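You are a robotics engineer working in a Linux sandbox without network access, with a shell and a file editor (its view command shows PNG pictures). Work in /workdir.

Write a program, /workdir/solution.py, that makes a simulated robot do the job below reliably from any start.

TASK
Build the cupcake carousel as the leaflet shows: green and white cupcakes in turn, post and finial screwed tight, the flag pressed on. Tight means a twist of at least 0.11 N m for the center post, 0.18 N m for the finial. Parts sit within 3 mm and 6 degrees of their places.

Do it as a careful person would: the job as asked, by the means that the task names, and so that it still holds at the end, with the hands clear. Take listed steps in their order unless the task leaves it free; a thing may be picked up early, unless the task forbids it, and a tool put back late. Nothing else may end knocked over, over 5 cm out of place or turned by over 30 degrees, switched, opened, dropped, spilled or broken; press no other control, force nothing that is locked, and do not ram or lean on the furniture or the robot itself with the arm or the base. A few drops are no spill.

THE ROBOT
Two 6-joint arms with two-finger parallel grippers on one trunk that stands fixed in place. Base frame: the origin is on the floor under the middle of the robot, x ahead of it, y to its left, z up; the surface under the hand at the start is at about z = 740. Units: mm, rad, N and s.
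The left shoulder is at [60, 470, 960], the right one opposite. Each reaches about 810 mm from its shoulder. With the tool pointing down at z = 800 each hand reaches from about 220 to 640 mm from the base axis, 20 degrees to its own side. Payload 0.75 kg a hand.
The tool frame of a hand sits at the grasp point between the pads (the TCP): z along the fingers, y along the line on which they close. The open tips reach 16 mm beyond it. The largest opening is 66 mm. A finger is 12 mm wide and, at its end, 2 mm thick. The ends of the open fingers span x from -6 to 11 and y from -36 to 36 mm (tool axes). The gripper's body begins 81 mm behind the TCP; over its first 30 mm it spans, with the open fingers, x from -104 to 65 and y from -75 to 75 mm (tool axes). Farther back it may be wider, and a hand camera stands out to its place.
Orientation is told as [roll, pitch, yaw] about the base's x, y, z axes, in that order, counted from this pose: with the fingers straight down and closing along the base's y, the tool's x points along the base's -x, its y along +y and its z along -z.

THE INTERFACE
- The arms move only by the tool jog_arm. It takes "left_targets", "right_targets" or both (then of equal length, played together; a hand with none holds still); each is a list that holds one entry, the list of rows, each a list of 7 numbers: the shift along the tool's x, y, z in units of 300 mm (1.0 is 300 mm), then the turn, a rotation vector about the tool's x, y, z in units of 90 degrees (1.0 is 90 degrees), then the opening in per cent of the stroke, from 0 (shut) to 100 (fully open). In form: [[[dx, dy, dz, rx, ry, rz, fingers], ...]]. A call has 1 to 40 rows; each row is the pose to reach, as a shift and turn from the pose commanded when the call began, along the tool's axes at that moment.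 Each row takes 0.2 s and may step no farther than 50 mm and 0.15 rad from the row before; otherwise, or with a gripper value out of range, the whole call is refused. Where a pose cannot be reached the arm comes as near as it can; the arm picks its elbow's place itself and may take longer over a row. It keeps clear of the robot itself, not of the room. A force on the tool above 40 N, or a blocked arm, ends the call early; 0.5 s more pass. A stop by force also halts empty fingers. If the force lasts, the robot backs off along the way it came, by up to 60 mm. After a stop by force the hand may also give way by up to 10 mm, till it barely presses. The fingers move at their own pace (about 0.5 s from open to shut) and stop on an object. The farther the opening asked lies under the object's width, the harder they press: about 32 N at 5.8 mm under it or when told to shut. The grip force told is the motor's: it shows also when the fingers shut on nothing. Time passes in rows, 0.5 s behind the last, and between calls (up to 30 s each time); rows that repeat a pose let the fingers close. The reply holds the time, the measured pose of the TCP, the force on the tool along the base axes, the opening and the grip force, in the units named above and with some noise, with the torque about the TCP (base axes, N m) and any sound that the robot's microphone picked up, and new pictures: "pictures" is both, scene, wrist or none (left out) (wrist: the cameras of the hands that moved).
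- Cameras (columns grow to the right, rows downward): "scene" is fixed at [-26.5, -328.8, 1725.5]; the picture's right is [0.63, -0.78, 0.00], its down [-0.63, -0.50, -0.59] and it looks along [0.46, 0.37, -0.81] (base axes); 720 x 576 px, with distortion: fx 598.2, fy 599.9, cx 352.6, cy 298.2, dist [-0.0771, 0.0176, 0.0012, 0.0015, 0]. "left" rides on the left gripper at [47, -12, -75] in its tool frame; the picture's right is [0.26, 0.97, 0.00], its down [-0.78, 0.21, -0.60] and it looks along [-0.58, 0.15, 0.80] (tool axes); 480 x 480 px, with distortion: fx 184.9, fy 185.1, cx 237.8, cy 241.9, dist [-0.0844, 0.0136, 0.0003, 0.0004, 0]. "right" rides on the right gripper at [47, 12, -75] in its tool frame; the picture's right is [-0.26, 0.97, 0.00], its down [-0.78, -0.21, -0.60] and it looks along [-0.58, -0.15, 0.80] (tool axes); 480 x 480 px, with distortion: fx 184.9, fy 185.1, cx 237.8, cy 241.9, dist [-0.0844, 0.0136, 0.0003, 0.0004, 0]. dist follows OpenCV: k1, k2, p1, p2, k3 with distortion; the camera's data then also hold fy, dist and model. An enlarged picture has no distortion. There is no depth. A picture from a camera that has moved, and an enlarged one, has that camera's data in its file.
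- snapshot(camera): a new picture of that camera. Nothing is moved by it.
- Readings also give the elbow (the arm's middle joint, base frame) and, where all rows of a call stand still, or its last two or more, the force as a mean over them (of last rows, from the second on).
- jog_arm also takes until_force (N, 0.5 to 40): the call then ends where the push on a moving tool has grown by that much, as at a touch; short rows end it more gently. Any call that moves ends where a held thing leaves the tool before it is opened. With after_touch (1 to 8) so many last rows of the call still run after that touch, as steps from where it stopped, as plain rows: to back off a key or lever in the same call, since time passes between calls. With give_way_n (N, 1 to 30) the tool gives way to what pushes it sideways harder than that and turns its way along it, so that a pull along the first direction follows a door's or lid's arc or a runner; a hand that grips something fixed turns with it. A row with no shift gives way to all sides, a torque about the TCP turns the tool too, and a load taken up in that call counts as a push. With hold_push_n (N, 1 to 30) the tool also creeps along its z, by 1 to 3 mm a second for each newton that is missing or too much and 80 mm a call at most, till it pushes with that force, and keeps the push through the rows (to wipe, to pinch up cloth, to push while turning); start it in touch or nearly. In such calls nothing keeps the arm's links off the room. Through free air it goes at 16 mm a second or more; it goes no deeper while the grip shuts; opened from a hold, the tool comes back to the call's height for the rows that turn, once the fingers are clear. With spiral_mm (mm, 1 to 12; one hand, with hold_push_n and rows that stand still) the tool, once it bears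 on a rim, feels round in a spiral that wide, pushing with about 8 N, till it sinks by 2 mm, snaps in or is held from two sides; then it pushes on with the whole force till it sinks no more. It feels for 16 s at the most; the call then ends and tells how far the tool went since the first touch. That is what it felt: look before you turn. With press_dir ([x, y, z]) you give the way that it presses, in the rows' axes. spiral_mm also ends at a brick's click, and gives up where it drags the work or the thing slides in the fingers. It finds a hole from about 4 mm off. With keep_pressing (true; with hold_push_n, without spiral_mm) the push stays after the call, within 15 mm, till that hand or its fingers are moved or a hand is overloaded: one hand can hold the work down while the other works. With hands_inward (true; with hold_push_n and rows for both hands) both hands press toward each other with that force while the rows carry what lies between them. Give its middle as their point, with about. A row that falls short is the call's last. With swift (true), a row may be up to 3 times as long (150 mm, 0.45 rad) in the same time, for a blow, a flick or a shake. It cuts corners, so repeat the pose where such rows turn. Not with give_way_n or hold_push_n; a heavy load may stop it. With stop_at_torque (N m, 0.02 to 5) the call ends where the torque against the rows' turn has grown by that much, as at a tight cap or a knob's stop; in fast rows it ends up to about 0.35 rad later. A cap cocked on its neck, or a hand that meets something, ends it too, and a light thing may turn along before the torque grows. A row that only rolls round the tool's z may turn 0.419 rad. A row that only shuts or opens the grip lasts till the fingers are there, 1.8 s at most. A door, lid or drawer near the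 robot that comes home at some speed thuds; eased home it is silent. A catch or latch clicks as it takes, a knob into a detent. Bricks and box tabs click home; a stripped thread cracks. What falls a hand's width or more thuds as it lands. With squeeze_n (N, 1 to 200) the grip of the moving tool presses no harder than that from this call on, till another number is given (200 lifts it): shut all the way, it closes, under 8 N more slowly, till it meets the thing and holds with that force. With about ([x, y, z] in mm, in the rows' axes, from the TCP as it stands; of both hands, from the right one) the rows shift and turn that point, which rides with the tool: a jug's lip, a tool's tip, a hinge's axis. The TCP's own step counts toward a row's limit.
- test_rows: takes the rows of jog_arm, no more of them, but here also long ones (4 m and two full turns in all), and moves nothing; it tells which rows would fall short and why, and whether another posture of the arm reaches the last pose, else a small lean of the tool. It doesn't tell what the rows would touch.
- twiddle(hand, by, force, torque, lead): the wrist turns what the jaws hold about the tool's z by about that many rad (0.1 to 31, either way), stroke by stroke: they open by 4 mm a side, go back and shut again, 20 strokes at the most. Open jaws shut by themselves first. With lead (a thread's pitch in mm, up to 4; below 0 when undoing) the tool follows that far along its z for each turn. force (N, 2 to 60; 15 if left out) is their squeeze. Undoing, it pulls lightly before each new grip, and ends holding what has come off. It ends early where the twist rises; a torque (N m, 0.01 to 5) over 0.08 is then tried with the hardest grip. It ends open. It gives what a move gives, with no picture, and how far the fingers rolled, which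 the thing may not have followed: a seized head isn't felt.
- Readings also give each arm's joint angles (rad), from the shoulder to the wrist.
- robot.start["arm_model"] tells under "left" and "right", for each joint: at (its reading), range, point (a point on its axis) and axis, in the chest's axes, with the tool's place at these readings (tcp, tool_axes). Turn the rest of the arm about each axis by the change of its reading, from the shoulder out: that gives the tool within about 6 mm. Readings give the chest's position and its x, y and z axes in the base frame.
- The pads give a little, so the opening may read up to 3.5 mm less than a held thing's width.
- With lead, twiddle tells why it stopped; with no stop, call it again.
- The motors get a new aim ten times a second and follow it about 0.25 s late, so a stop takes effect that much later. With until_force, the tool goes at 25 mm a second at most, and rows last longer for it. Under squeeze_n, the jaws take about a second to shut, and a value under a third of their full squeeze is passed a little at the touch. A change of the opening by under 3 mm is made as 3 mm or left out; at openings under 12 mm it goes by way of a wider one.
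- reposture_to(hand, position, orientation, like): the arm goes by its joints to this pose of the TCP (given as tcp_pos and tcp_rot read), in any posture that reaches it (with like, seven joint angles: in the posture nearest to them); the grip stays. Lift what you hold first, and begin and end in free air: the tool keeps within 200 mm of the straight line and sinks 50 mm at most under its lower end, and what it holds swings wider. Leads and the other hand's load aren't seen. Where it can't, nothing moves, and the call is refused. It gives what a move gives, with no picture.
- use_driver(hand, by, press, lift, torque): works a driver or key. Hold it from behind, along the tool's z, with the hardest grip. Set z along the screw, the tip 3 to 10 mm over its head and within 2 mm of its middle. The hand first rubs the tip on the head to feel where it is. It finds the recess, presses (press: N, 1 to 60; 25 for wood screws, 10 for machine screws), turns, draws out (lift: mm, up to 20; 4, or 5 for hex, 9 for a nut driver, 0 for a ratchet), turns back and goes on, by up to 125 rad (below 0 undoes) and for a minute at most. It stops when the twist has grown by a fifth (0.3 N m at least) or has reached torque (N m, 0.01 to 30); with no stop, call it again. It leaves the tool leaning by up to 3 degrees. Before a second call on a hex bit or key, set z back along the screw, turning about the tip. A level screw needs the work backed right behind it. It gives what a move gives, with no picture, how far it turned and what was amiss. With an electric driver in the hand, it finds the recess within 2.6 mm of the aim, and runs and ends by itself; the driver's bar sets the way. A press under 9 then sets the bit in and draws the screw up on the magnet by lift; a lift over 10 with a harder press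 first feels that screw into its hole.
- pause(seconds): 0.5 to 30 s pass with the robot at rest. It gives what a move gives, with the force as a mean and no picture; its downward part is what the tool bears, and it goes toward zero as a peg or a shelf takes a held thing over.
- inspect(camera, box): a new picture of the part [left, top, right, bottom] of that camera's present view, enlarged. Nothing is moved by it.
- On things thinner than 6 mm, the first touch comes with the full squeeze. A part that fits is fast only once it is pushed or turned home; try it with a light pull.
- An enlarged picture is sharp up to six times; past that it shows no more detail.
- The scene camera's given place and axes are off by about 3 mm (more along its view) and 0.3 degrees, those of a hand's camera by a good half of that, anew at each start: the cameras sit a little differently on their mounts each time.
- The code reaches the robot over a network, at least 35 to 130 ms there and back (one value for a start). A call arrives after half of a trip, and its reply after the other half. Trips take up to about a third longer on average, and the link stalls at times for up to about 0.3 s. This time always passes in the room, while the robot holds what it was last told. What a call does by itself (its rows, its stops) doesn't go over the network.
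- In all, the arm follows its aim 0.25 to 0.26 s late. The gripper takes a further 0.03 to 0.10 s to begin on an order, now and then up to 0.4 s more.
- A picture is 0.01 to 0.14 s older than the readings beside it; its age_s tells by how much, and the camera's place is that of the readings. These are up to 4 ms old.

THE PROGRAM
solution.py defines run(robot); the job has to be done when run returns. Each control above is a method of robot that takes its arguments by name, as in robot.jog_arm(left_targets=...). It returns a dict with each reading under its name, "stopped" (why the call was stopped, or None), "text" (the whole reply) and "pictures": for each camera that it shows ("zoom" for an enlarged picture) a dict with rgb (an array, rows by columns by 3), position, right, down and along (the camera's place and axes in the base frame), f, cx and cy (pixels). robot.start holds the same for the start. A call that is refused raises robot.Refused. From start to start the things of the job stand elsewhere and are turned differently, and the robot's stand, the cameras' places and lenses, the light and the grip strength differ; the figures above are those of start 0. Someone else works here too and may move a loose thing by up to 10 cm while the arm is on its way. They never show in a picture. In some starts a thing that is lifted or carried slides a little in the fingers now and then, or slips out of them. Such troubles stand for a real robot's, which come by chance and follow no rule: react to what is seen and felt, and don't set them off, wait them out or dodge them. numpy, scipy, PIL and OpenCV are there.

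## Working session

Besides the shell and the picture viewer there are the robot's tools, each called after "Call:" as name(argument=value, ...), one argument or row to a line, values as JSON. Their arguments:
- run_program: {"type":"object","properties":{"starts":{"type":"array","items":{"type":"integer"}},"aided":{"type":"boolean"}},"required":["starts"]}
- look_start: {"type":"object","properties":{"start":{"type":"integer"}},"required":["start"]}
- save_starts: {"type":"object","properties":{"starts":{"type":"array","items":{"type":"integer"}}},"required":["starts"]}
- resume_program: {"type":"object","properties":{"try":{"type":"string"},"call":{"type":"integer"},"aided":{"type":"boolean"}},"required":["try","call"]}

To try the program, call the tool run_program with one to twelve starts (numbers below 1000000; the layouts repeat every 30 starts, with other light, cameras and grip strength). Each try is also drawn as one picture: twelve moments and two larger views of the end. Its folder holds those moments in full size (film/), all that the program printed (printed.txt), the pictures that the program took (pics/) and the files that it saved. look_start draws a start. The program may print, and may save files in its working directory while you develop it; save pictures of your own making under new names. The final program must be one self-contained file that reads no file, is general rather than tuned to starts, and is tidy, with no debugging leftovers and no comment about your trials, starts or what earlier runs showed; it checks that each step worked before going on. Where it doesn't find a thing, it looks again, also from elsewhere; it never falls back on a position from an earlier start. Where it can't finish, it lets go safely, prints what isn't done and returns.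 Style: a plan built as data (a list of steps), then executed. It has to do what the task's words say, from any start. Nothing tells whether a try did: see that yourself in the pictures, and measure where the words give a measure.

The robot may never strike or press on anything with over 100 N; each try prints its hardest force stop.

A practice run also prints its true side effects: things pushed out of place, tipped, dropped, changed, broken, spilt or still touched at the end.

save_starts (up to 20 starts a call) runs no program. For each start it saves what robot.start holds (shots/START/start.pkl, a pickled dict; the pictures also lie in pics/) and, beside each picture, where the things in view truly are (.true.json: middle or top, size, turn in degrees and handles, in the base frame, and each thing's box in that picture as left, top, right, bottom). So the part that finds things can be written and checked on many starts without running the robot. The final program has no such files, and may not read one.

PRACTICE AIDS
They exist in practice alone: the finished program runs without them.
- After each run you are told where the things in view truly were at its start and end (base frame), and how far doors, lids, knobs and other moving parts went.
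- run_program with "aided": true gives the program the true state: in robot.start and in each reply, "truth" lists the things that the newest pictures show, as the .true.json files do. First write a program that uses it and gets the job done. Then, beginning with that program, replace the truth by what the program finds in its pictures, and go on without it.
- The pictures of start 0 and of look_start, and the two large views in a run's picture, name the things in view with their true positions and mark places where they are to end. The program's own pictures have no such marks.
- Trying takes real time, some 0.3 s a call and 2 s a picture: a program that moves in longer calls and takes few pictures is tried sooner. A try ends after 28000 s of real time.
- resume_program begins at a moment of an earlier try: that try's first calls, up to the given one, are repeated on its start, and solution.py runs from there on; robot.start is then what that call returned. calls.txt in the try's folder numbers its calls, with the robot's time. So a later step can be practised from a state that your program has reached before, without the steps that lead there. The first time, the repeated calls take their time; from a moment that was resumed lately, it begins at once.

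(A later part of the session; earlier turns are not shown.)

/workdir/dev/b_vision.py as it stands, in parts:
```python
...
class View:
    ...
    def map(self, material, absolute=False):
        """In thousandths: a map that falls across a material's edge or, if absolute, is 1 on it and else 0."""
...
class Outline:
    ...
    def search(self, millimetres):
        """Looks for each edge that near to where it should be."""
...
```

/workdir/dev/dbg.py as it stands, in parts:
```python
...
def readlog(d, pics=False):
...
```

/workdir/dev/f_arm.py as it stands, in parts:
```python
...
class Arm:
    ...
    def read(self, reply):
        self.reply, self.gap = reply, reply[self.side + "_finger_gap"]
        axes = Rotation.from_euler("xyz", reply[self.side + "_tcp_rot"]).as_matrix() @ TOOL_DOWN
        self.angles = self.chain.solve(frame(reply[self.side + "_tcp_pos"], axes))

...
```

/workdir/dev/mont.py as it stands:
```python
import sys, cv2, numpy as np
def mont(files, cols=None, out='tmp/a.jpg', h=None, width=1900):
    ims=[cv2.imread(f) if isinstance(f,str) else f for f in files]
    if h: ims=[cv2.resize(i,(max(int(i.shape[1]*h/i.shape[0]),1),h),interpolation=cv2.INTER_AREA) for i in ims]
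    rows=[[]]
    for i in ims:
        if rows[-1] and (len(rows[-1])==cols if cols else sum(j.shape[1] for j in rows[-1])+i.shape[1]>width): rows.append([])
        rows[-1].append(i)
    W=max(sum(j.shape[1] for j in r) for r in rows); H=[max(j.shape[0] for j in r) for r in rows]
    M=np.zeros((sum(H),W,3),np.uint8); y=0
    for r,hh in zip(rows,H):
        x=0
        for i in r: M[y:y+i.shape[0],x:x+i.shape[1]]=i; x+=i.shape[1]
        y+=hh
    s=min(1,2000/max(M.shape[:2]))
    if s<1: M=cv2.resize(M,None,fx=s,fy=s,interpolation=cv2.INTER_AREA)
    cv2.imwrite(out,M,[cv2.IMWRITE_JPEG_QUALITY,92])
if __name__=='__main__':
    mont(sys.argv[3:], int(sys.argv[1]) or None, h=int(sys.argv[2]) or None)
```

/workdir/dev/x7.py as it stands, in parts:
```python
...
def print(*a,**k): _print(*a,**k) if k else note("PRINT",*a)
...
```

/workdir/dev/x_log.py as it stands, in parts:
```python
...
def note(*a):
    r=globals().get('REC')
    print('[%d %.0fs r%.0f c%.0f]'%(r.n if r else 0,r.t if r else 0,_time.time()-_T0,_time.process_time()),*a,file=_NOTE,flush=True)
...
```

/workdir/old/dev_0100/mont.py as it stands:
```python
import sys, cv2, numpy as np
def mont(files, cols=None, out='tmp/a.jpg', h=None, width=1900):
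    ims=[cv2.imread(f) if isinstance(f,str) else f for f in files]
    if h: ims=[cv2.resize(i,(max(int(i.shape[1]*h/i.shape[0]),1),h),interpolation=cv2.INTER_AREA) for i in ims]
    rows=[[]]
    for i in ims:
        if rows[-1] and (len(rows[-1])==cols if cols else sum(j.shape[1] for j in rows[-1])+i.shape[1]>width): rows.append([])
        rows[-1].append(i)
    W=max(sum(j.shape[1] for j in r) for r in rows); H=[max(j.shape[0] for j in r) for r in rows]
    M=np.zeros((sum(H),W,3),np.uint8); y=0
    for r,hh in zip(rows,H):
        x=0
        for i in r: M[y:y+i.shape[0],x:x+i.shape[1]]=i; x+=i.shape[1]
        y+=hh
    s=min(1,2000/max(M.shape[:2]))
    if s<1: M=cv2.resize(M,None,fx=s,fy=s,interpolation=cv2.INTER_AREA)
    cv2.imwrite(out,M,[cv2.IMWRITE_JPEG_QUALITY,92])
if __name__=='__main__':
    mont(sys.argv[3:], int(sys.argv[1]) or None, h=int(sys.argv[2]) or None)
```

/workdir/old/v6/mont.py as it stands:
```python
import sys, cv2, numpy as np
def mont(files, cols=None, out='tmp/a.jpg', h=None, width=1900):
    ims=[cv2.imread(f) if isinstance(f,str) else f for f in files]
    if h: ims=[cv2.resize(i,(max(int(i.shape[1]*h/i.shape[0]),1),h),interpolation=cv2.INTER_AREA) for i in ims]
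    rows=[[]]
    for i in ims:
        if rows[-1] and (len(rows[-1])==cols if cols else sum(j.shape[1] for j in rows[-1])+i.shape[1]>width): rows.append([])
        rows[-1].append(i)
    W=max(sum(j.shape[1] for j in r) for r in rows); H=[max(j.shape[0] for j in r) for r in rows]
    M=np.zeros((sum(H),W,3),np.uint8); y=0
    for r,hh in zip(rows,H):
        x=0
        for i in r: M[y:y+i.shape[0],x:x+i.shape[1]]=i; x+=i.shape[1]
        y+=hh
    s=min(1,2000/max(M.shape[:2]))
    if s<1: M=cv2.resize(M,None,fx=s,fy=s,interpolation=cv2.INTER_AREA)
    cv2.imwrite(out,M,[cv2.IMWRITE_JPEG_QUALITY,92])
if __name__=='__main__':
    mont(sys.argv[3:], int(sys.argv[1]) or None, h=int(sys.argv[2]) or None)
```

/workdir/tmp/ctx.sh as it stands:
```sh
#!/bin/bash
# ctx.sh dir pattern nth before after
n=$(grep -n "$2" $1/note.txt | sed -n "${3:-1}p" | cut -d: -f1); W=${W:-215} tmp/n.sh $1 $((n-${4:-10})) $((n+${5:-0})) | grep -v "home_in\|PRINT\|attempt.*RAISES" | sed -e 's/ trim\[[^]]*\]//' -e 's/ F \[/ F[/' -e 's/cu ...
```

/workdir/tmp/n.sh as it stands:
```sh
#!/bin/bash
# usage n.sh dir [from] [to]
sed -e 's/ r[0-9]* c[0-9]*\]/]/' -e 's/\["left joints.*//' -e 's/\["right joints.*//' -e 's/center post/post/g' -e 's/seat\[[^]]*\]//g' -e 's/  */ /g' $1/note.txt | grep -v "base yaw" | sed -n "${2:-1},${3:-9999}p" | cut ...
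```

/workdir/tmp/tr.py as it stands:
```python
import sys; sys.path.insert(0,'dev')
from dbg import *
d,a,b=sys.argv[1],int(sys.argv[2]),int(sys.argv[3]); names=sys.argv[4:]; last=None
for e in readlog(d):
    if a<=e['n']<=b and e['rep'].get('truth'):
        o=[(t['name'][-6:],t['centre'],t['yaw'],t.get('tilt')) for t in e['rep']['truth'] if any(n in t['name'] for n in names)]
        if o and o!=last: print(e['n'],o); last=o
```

```bash
cd /workdir && cat > tmp/stat.py <<'EOF'
import sys,re,collections,numpy as np
np.set_printoptions(precision=2,suppress=True,linewidth=200)
D=collections.defaultdict(list)
for d in sys.argv[1:]:
    L=open(d+'/note.txt').read().split('\n'); last=None
    for l in L:
        m=re.search(r'check_seat \w+ (.*?) seat.*-> \(([\d.]+) ([\d.]+)\) off\[(.*?)\] tilt\[(.*?)\]',l)
        if m: last=(m[1].split()[-1],[float(m[2]),float(m[3]),*map(float,m[4].split()),*map(float,m[5].split())],d[-2:],l[:12])
        if 'RAISES' in l: last=None
        if '>> attempt' in l and last: D[last[0]].append(last[1]); last=None
for k,v in D.items():
    v=np.array(v); print(k,len(v),'score min/mean',v[:,:2].min(0),v[:,:2].mean(0),'\n   beside',np.percentile(np.hypot(v[:,2],v[:,3]),[50,90,100]),'over',np.percentile(v[:,4],[0,10,50,90,100]),'tilt',np.percentile(np.hypot(v[:,5],v[:,6]),[50,90,100]))
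EOF
python3 tmp/stat.py runs/011_start*; for a in "16 pole.does.not.go" "13 canopy.does.not.go" "7 canopy.can't"; do set -- $a; echo == $a; tmp/ctx.sh runs/011_start$1 "PRINT.*$2" 1 24; done;  echo; tmp/ctx.sh runs/011_start18 "PRINT.*sit right" 1 22
```

```text
post 8 score min/mean [0.66 0.41] [0.78 0.84] 
   beside [0.12 0.64 1.61] over [-0.1   0.04  0.55  0.63  0.7 ] tilt [0.21 0.92 1.14]
drum 8 score min/mean [0.55 0.84] [0.65 0.88] 
   beside [0.85 1.27 1.43] over [-0.3  -0.23  0.    0.2   0.2 ] tilt [0.63 0.81 0.92]
cupcake 48 score min/mean [0.68 0.69] [0.77 0.84] 
   beside [0.99 1.61 2.28] over [0.1  0.2  0.5  0.83 1.1 ] tilt [1.56 3.55 4.4 ]
pole 48 score min/mean [0.68 0.67] [0.83 0.8 ] 
   beside [0.36 0.6  1.3 ] over [-1.2  -0.23  0.35  0.8   1.7 ] tilt [0.22 0.6  1.84]
canopy 8 score min/mean [0.74 0.63] [0.81 0.74] 
   beside [0.72 1.21 1.56] over [-0.3  -0.3   0.    0.49  0.7 ] tilt [0.21 0.33 0.36]
finial 1 score min/mean [0.87 0.76] [0.87 0.76] 
   beside [0.42 0.42 0.42] over [-1.1 -1.1 -1.1 -1.1 -1.1] tilt [0.78 0.78 0.78]
== 16 pole.does.not.go
[404 700s] >> attempt pole8
[404 700s] choose [6] [5] -> (left pole T[ -1.1 -0.1 102.8] lean22 ) 
[406 707s] check_part left pole -> 0.87  true d pole[-0. -0. -1.] slant0
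[408 708s] check_part left pole -> 0.88  true d pole[-0. -0. -1.] slant0
[410 712s] shut_on left pole 200.00 -> None gap 10.4 force 29.8
[412 714s] check_grip left -> 0.81 grip[-0.2 0.7 -0.3][ 0.2 0.1 -0.2] gap10.4
[412 714s] placing left -> (0.73 T[533.9 50.3 865.5] lean22) 
[415 726s] check_grip left -> 0.71 grip[-0.9 1.1 0.3][ 0.2 -1. -0.1] gap10.4
[418 726s] check_seat left pole -> (0.81 0.79) off[ 2.6 1.9 29.4] tilt[-0.5 0.2] grip[-0.4 0.9 0.4][ 0.2 -0.1 -0.2] gap10.4 base[447.6 100.8]  true d pole[-2. -1
[419 727s] line err [ 0.9 -0.6 1.4] off[ 1.3 -0.9 21.4] tilt[-0.2 0.2] F[-4.5, 3.6, -1.0]
[422 730s] line err [ 0.5 -0.3 3.6] off[ 1.2 -0.6 12.6] tilt[-0.4 0.2] F[-2.0, 2.7, 0.3]
[423 732s] line err [ 0.9 -0.6 0.6] off[ 2.3 -1.4 18.2] tilt[-0.5 0.3] F[3.6, -3.8, -2.6]
[426 732s] check_seat left pole -> (0.81 0.79) off[ 2. -1. 17.8] tilt[-0.5 0. ] grip[-0.3 0.8 0.7][ 0.1 0.1 -0.1] gap10.4 base[447.8 100.9]  true d pole[-3. -1. 0.
[427 733s] line err [ 0.2 -1.7 3.4] off[ 0.5 -1.6 23.4] tilt[-0.2 -0.1] F[-0.9, 0.1, -1.6]
[431 737s] line err [ 0. -0.3 -0.9] off[-0.2 0. 8.1] tilt[ 0.1 -0.2] F[-3.2, 3.2, 0.6]
[432 738s] line err [ 1.1 -1.8 4.9] off[ 1.4 -2. 4.9] tilt[-0.2 0.1] F[-0.4, -0.1, 2.2]
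[434 740s] press left 3.00 -> None off[ 0.9 -1.4 5.4] tilt[ 0.1 -0.1]
[437 740s] check_seat left pole -> (0.80 0.79) off[ 0.1 -0.5 5.7] tilt[ 1. -0.5] grip[-0.7 1. 0.8][-0.1 1.2 0. ] gap10.4 base[447.8 100.7]  true d pole[-3. -1. 0
[438 742s] line err [ 1.1 -0.7 1.2] off[ 1.6 -1.1 27.2] tilt[ 0.7 -0.6] F[-0.4, 0.3, -3.1]
[438 742s] put left (3.00) RAISES the pole does not go into its place
== 13 canopy.does.not.go
[610 986s] check_part right canopy -> 0.96  true canopy[-4. -2. -5.] slant0
[612 990s] shut_on right canopy 200.00 -> None gap 35.4 force 32.9
[614 992s] check_grip right -> 0.93 grip[0.8 0. 0.1][ 0.1 -0.1 0.1] gap35.4
[614 992s] placing right -> (0.71 T[445.2 50.2 932.4] lean-30) 
[617 1001s] check_grip right -> 0.92 grip[ 0.9 -0. 0. ][ 0.1 -0.1 0.1] gap35.4
[620 1001s] check_seat right canopy -> (0.84 0.69) off[-1.1 2.3 42.4] tilt[0. 0.] grip[0.9 0. 0.1][ 0.1 -0.2 0.1] gap35.4 base[449.2 52.1]  true canopy[-4. -1. -5
[621 1003s] line err [-0.5 0.6 -0.8] off[-0.7 0.5 33.2] tilt[0.2 0. ] F[7.0, 11.0, -0.7]
[623 1006s] line err [-0.4 -0.7 -4.8] off[-0.5 -1.2 18.2] tilt[0.1 0.4] F[0.3, 0.5, -3.5]
[624 1007s] line err [-0.8 -0.2 1.7] off[-0.9 -0.1 21.7] tilt[ 0. -0.1] F[0.1, 0.8, -3.4]
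[628 1012s] line err [0.8 0.2 9.4] off[ 1.7 1.1 18.5] tilt[-0.7 -0.8] F[3.5, 5.5, 5.0]
[629 1013s] line err [-0.4 0.3 -0.8] off[ 1.3 1.4 22.7] tilt[-0.7 -0.8] F[-0.3, -1.0, -4.2]
[632 1013s] check_seat right canopy -> (0.84 0.74) off[ 1.1 1.8 22.7] tilt[-0.7 -0.8] grip[0.9 0. 0. ][ 0.1 -0.2 0.1] gap35.4 base[449.1 52.2]  true canopy[-5. -1
[633 1015s] line err [ 0.7 -0.2 -0.8] off[ 0.9 -0.1 19.3] tilt[-0.1 -0. ] F[-5.3, -8.8, -2.5]
[637 1019s] line err [ 1.1 -0.6 2.8] off[ 1.5 -0.6 11.8] tilt[-0.3 -0. ] F[1.7, 3.0, 0.3]
[638 1020s] line err [ 1.7 -0.1 9.9] off[ 2.3 0.9 10. ] tilt[-0.5 -0.8] F[-4.4, -6.9, 7.7]
[640 1022s] press right 3.00 -> None off[2. 0.8 9.9] tilt[-0.4 -1. ]
[643 1022s] check_seat right canopy -> (0.83 0.76) off[-4.5 -1.8 10.3] tilt[5.3 2. ] grip[ 1.9 0.1 -0.3][ 0.3 -6.4 -0. ] gap35.4 base[449. 52.3]  true canopy[-5. 
[644 1025s] line err [ 0.3 -0.5 -5.7] off[-4.3 -2.4 34.3] tilt[5.4 2.1] F[1.7, 2.9, -2.0]
[644 1025s] put right (3.00) RAISES the canopy does not go into its place
== 7 canopy.can't
[661 972s] check_grip left -> 0.76 grip[ 0.2 -0.4 0.8][ 0. -0.3 -0. ] gap10.5
[661 972s] placing left -> (0.81 T[415. 199.1 867. ] lean-0) 
[663 975s] check_grip left -> 0.85 grip[-1.7 -0.2 2.5][ 0.1 -0.5 -0. ] gap10.5
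[666 975s] check_seat left pole -> (0.83 0.80) off[ 3.5 -0.3 26.6] tilt[ 0. -0.1] grip[-1.6 -0.3 3.8][-0.1 0.1 -0. ] gap10.5 base[501.2 148.8]  true d pole[-6. 
[667 976s] line err [ 1.6 1.1 -0.5] off[ 1.6 1. 19.5] tilt[-0. 0.1] F[5.2, -3.3, -1.0]
[671 980s] line err [-0.5 -0.4 0.5] off[-0.4 -0.3 9.5] tilt[-0. -0.] F[-0.9, 0.2, 1.2]
[672 981s] line err [-0.6 -0.6 0.3] off[-0.3 -0.7 0.4] tilt[-0.1 0. ] F[1.4, -1.6, 3.8]
[674 983s] press left 3.00 -> None off[ 0.3 -1.1 0.3] tilt[-0.2 0.1]
[677 983s] check_seat left pole -> (0.83 0.76) off[0.1 0. 0.7] tilt[ 0.1 -0.1] grip[-2.2 -0.2 3.8][-0.3 0.5 0. ] gap10.5 base[501.1 148.6]  true d pole[-6. 1. -
[682 986s] check_seat left pole -> (0.84 0.77) off[ 0.2 -0. 0. ] tilt[-0.3 0. ] grip[-2.2 -0.2 3.8][-0.3 0.5 0. ] gap21.5 base[501. 148.5]  true d pole[-6. 1. -
[682 986s] >> attempt canopy14
[682 986s] choose [1] [6] -> (right canopy T[-6.7 2.8 64.4] lean-65 ) 
[684 993s] check_part right canopy -> 0.92  true canopy[-6. 2. -6.] slant0
[686 994s] check_part right canopy -> 0.91  true canopy[-6. 2. -6.] slant0
[691 1000s] shut_on right canopy 200.00 -> None gap 35.0 force 32.7
[693 1002s] check_grip right -> 0.82 grip[0.4 0.2 1. ][0. 0.3 0.2] gap35.0
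[693 1002s] placing right -> (0.69 T[497.2 140. 929.6] lean-65) 
[699 1038s] check_grip right -> 0.39 grip[ 1.5 -0.8 1.6][ 1. 10.7 -0.8] gap33.0
[702 1038s] check_seat right canopy -> (0.75 0.72) off[ 4.9 11.6 48.2] tilt[ -4.6 -12. ] grip[-2.6 0.6 1.2][ 2.3 12.6 -0.7] gap33.0 base[501. 149.]  true canopy
[702 1038s] placing right -> (-0.89 T[498.3 156. 932.3] lean-53) 
[702 1038s] put right (3.00) RAISES the canopy can't be put there as it is held

[537 846s] line err [0.6 0.3 1.3] off[0.9 0.4 1.3] tilt[-0.2 -0. ] F[-0.3, 0.2, 1.3]
[539 848s] press right 3.00 -> None off[ 1. 0.4 -0.1] tilt[-0.2 -0. ]
[542 848s] check_seat right pole -> (0.81 0.81) off[-0. 0. 0.1] tilt[ 0.2 -0. ] grip[ 1.7 -1. -1.7][-0.4 0.5 0.4] gap10.6 base[547.5 -51.3]  true d pole[-2. 2
[547 852s] check_seat right pole -> (0.77 0.80) off[-0.1 0.4 -0.9] tilt[ 0.4 -0.6] grip[ 1.7 -1. -1.7][-0.4 0.5 0.4] gap21.6 base[547.6 -51.3]  true d pole[-2
[547 852s] >> attempt pole9
[547 852s] choose [5] [5] -> (left pole T[-9. 2.4 87.6] lean51 ) 
[549 856s] check_part left pole -> 0.81  true d pole[-4. 2. -0.] slant0
[551 858s] check_part left pole -> 0.78  true d pole[-4. 2. -0.] slant0
[555 864s] shut_on left pole 200.00 -> None gap 10.3 force 33.1
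[557 866s] check_grip left -> 0.83 grip[-0.1 -0.4 0.7][-0. 0. 0.2] gap10.3
[557 866s] placing left -> (0.63 T[626.8 4.8 850.6] lean51) 
[560 872s] check_grip left -> 0.81 grip[ 0. -0.5 2.3][-0.2 0.3 0.6] gap10.3
[563 872s] check_seat left pole -> (0.80 0.84) off[-0.8 0.1 30.6] tilt[-0.5 -0.4] grip[-0.2 -0.8 0.1][-0.2 0.2 0.8] gap10.3 base[547.6 -51.7]  true d pole[-3. 2.
[564 874s] line err [ 1. -3. 5.1] off[ 2.6 -3.4 25.3] tilt[-1.1 0.2] F[-3.0, 1.7, 1.3]
[567 877s] line err [ 0.8 -0.2 2.8] off[ 0.9 -0.5 11.9] tilt[-0.1 0.2] F[-9.2, 7.5, 3.7]
[568 878s] line err [ 1.8 -0.8 3.1] off[ 2.4 -1.6 3.2] tilt[-0.3 0.5] F[2.0, -1.2, 2.1]
[570 880s] press left 3.00 -> None off[ 2.2 -1.7 0.3] tilt[-0.1 0.9]
[573 880s] check_seat left pole -> (0.76 0.84) off[ 0.1 -0.1 -2. ] tilt[ 1.6 -0. ] grip[ 1.3 -0.6 0.7][-0.2 2.2 0.6] gap10.6 base[547.6 -51.5]  true d pole[-2.
[578 885s] check_seat left pole -> (0.74 0.86) off[ 0.2 -0.5 -3.4] tilt[0.1 0.7] grip[ 1.3 -0.6 0.7][-0.2 2.2 0.6] gap21.6 base[547.5 -51.5]  true d pole[-3. 1
```

```bash
cd /workdir && for s in 0 1 7 13 16 18 19; do echo == $s; grep -E "check_seat.* finial|press .*|best_stroke finial|RAISES" runs/011_start$s/note.txt | sed -n '/finial/,$p' | awk '/press/{p=3} p>0{print; p--}' | sed -e 's/ r[0-9]* c[0-9]*\]/]/' -e 's/seat\[[^]]*\]//' -e 's/ trim.*true/ true/' -e 's/  */ /g' | cut -c1-170 | head -7; done; python3 tmp/tr.py runs/011_start0 690 745 finial | tail -14;  python3 - <<'EOF'
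import sys; sys.path.insert(0,'dev')
from dbg import *
L=readlog('runs/011_start3')
for a,b in((95,122),(714,730)):
  print([(e['n'],round(e['rep']['left_finger_gap']),e['rep']['left_ft_torque'][2]) for e in L[a:b] if 'left_ft_torque' in e['rep']])
EOF
```

```text
== 0
== 1
[871 1111s] press right 3.00 -> None off[-0.3 0.3 6.6] tilt[ 0.3 -0.8]
[874 1111s] check_seat right finial -> (0.81 0.65) off[-0. 0. 7.9] tilt[-0.1 0.3] grip[ 3. -0. 2.7][ 0.8 -7.8 -2.7] gap26.0 true finial[-1. -0. -1.]
[879 1115s] check_seat right finial -> (0.78 0.74) off[0.2 0.1 8. ] tilt[-0.5 0.2] grip[ 3. -0. 2.7][ 0.8 -7.8 -2.7] gap37.1 true finial[-1. -0. -1.]
== 7
== 13
== 16
[1090 1464s] press right 3.00 -> None off[1.5 1.5 6.3] tilt[ 0.3 -0.4]
[1093 1464s] check_seat right finial -> (0.64 0.73) off[0.5 0.6 8.7] tilt[ 0.4 -2.2] grip[ 2.1 -0.2 3.3][ 0.2 0. -2.4] gap26.1 true finial[-2. 0. -2.]
[1098 1468s] check_seat right finial -> (0.79 0.66) off[0.2 0.7 7.3] tilt[ 0. -1.5] grip[ 2.1 -0.2 3.3][ 0.2 0. -2.4] gap37.1 true finial[-2. -0. -1.]
== 18
[1438 1788s] press right 3.00 -> None off[-0.8 1. 5.6] tilt[-0.1 -0.6]
[1441 1788s] check_seat right finial -> (0.69 0.74) off[-0.3 0.6 7.9] tilt[-1.4 -0.9] grip[ 0.2 -0.8 1.1][-0.2 4.2 -0.2] gap26.2 true finial[-1. 2. -0.]
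[1446 1792s] check_seat right finial -> (0.90 0.77) off[-0.1 0.1 7.3] tilt[-0.4 0.6] grip[ 0.2 -0.8 1.1][-0.2 4.2 -0.2] gap37.2 true finial[-2. 2. -1.]
== 19
[935 1303s] press left 3.00 -> None off[-0.7 0.6 6.6] tilt[0.7 0.3]
[938 1303s] check_seat left finial -> (0.81 0.81) off[-0.2 -0.4 7.5] tilt[0.8 0.1] grip[-0.3 0. -0.8][ 0.8 -0.3 0.6] gap26.3 true finial[ 1. -2. -1.]
[943 1307s] check_seat left finial -> (0.90 0.85) off[0. 0.3 7.4] tilt[-0. -0.1] grip[-0.3 0. -0.8][ 0.8 -0.3 0.6] gap37.3 true finial[ 1. -2. -0.]
715 [('finial', [440.0, 154.0, 957.0], 96.0, 173)]
719 [('finial', [438.0, 152.0, 953.0], 96.0, 174)]
721 [('finial', [439.0, 153.0, 953.0], 96.0, 174)]
723 [('finial', [440.0, 154.0, 952.0], 96.0, 173)]
724 [('finial', [440.0, 154.0, 954.0], 96.0, 173)]
728 [('finial', [440.0, 154.0, 953.0], 97.0, 174)]
731 [('finial', [440.0, 154.0, 952.0], 97.0, 174)]
733 [('finial', [440.0, 154.0, 953.0], 97.0, 174)]
737 [('finial', [439.0, 153.0, 953.0], 96.0, 175)]
739 [('finial', [439.0, 154.0, 955.0], 96.0, 175)]
740 [('finial', [439.0, 154.0, 958.0], 97.0, 174)]
741 [('finial', [608.0, -20.0, 1075.0], -25.0, 83)]
742 [('finial', [437.0, 84.0, 1159.0], 147.0, 151)]
743 [('finial', [439.0, 154.0, 962.0], 142.0, 174)]
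[(96, 34, -0.03), (100, 20, -0.05), (101, 20, 0.07), (102, 20, 0.08), (103, 19, -0.01), (104, 34, -0.01), (105, 34, -0.08), (106, 19, -0.06), (107, 20, 0.09), (108, 20, 0.09), (109, 19, 0.0), (110, 34, 0.01), (111, 34, -0.05), (115, 34, -0.08), (116, 34, -0.03), (117, 19, 0.0), (118, 19, 0.1), (119, 19, 0.11), (120, 19, 0.01), (121, 34, 0.03)]
[(715, 37, -0.08), (716, 37, -0.01), (717, 26, -0.03), (718, 26, 0.08), (719, 26, 0.07), (720, 26, 0.01), (721, 38, -0.01), (722, 38, -0.09), (723, 38, -0.05), (724, 26, -0.08), (725, 26, 0.06), (726, 26, 0.07), (727, 26, -0.01), (728, 37, 0.05), (729, 37, -0.05)]
```

```bash
cd /workdir && n=$(grep -n -m1 "PRINT.*slipped" runs/011_start0/note.txt | cut -d: -f1); W=170 tmp/n.sh runs/011_start0 $n $((n+32)) | grep -v "home_in\|line err" | sed -e 's/ trim.*true/ true/'; python3 tmp/tr.py runs/011_start0 620 690 finial | tail -12; ls runs/011_start0/v06[3-9]* | tr '\n' ' '; python3 dev/mont.py 0 260 runs/011_start0/v06[3-8]*  runs/011_start0/v08[3-7]*part*
```

```text
[626 868s] PRINT Trying again: the finial slipped out of the fingers.
[626 868s] >> mend finial15 [2]
[626 868s] >> survey
[647 909s] take_stock [11] -> True [('bas', 446, 154), ('can', 446, 154), ('dru', 447, 154), ('cen', 446, 153), ('pol', 446, 254), ('pol', 532, 103), ('pol', 360, 104), (
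[647 909s] survey -> None 
[647 909s] >> attempt finial15
[650 918s] check_part left finial True -> 0.51 mid[333.8 5.3 756.1] true finial[-4. 11. -3.] slant78
[653 923s] check_part left finial True -> 0.51 mid[333.9 5.2 757. ] true finial[-4. 11. -4.] slant76
[656 928s] check_part left finial True -> 0.55 mid[334. 5.2 757.4] true finial[-4. 11. -4.] slant75
[656 928s] look_closely finial -> None 
[656 928s] choose [1] [6] -> (right finial T[-6.3 0. 19. ] lean-65 ) 
[658 935s] check_part right finial -> 0.56 mid[333.9 5.6 754.6] true finial[-4. 10. -2.] slant77
[660 936s] check_part right finial -> 0.55 mid[333.5 5.6 754.3] true finial[-3. 10. -1.] slant78
[665 942s] shut_on right finial 200.00 -> None gap 25.2 force 31.8
[667 944s] check_grip right -> 0.59 grip[-0.3 0.3 2.6][ 0.1 -1.8 0.5] gap25.2
[667 944s] placing right -> (0.67 T[438.3 148.4 953.4] lean-67) 
[670 953s] check_grip right -> 0.57 grip[0.2 0.4 0.6][ 0.2 -2.1 0.9] gap25.0
[673 953s] check_seat right finial -> (0.60 0.75) off[-9.6 4.6 25.2] tilt[ 0.5 -0.2] grip[0.2 0.3 0.5][ 0.3 -1.8 1.1] gap25.0 trim[ 1.4 -0. 1.1 0.1 -0.1 -0.3] base[445.7 
[682 960s] check_seat right finial -> (0.55 0.73) off[-5.6 3.7 20.4] tilt[-0.6 -0.6] grip[ 0.6 0.5 -0.4][ 0.3 -2.4 1.3] gap25.0 trim[ 1.6 0.1 1.2 0. -0.1 -0.3] base[445.7
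[691 967s] check_seat right finial -> (0.55 0.73) off[-5.1 4.6 20.8] tilt[-0.2 -0.6] grip[ 0.9 0.6 -1.2][ 0.3 -2.7 1.3] gap25.0 trim[ 1.5 0.1 1.3 0. -0.1 -0.2] base[445.7
675 [('finial', [437.0, 154.0, 954.0], 93.0, 175)]
676 [('finial', [439.0, 153.0, 953.0], 93.0, 175)]
677 [('finial', [439.0, 153.0, 953.0], 92.0, 175)]
678 [('finial', [439.0, 153.0, 953.0], 93.0, 174)]
679 [('finial', [439.0, 153.0, 959.0], 93.0, 174)]
681 [('finial', [439.0, 153.0, 960.0], 93.0, 174)]
683 [('finial', [439.0, 152.0, 953.0], 93.0, 175)]
684 [('finial', [439.0, 153.0, 953.0], 93.0, 175)]
685 [('finial', [439.0, 153.0, 953.0], 93.0, 174)]
686 [('finial', [439.0, 153.0, 953.0], 94.0, 174)]
687 [('finial', [440.0, 154.0, 953.0], 94.0, 174)]
688 [('finial', [440.0, 155.0, 960.0], 93.0, 174)]
runs/011_start0/v0650_part.jpg runs/011_start0/v0653_part.jpg runs/011_start0/v0656_part.jpg runs/011_start0/v0658_part.jpg runs/011_start0/v0660_part.jpg runs/011_start0/v0667_grip.jpg runs/011_start0/v0670_grip.jpg runs/011_start0/v0673_seat.jpg runs/011_start0/v0682_seat.jpg runs/011_start0/v0691_seat.jpg 
```

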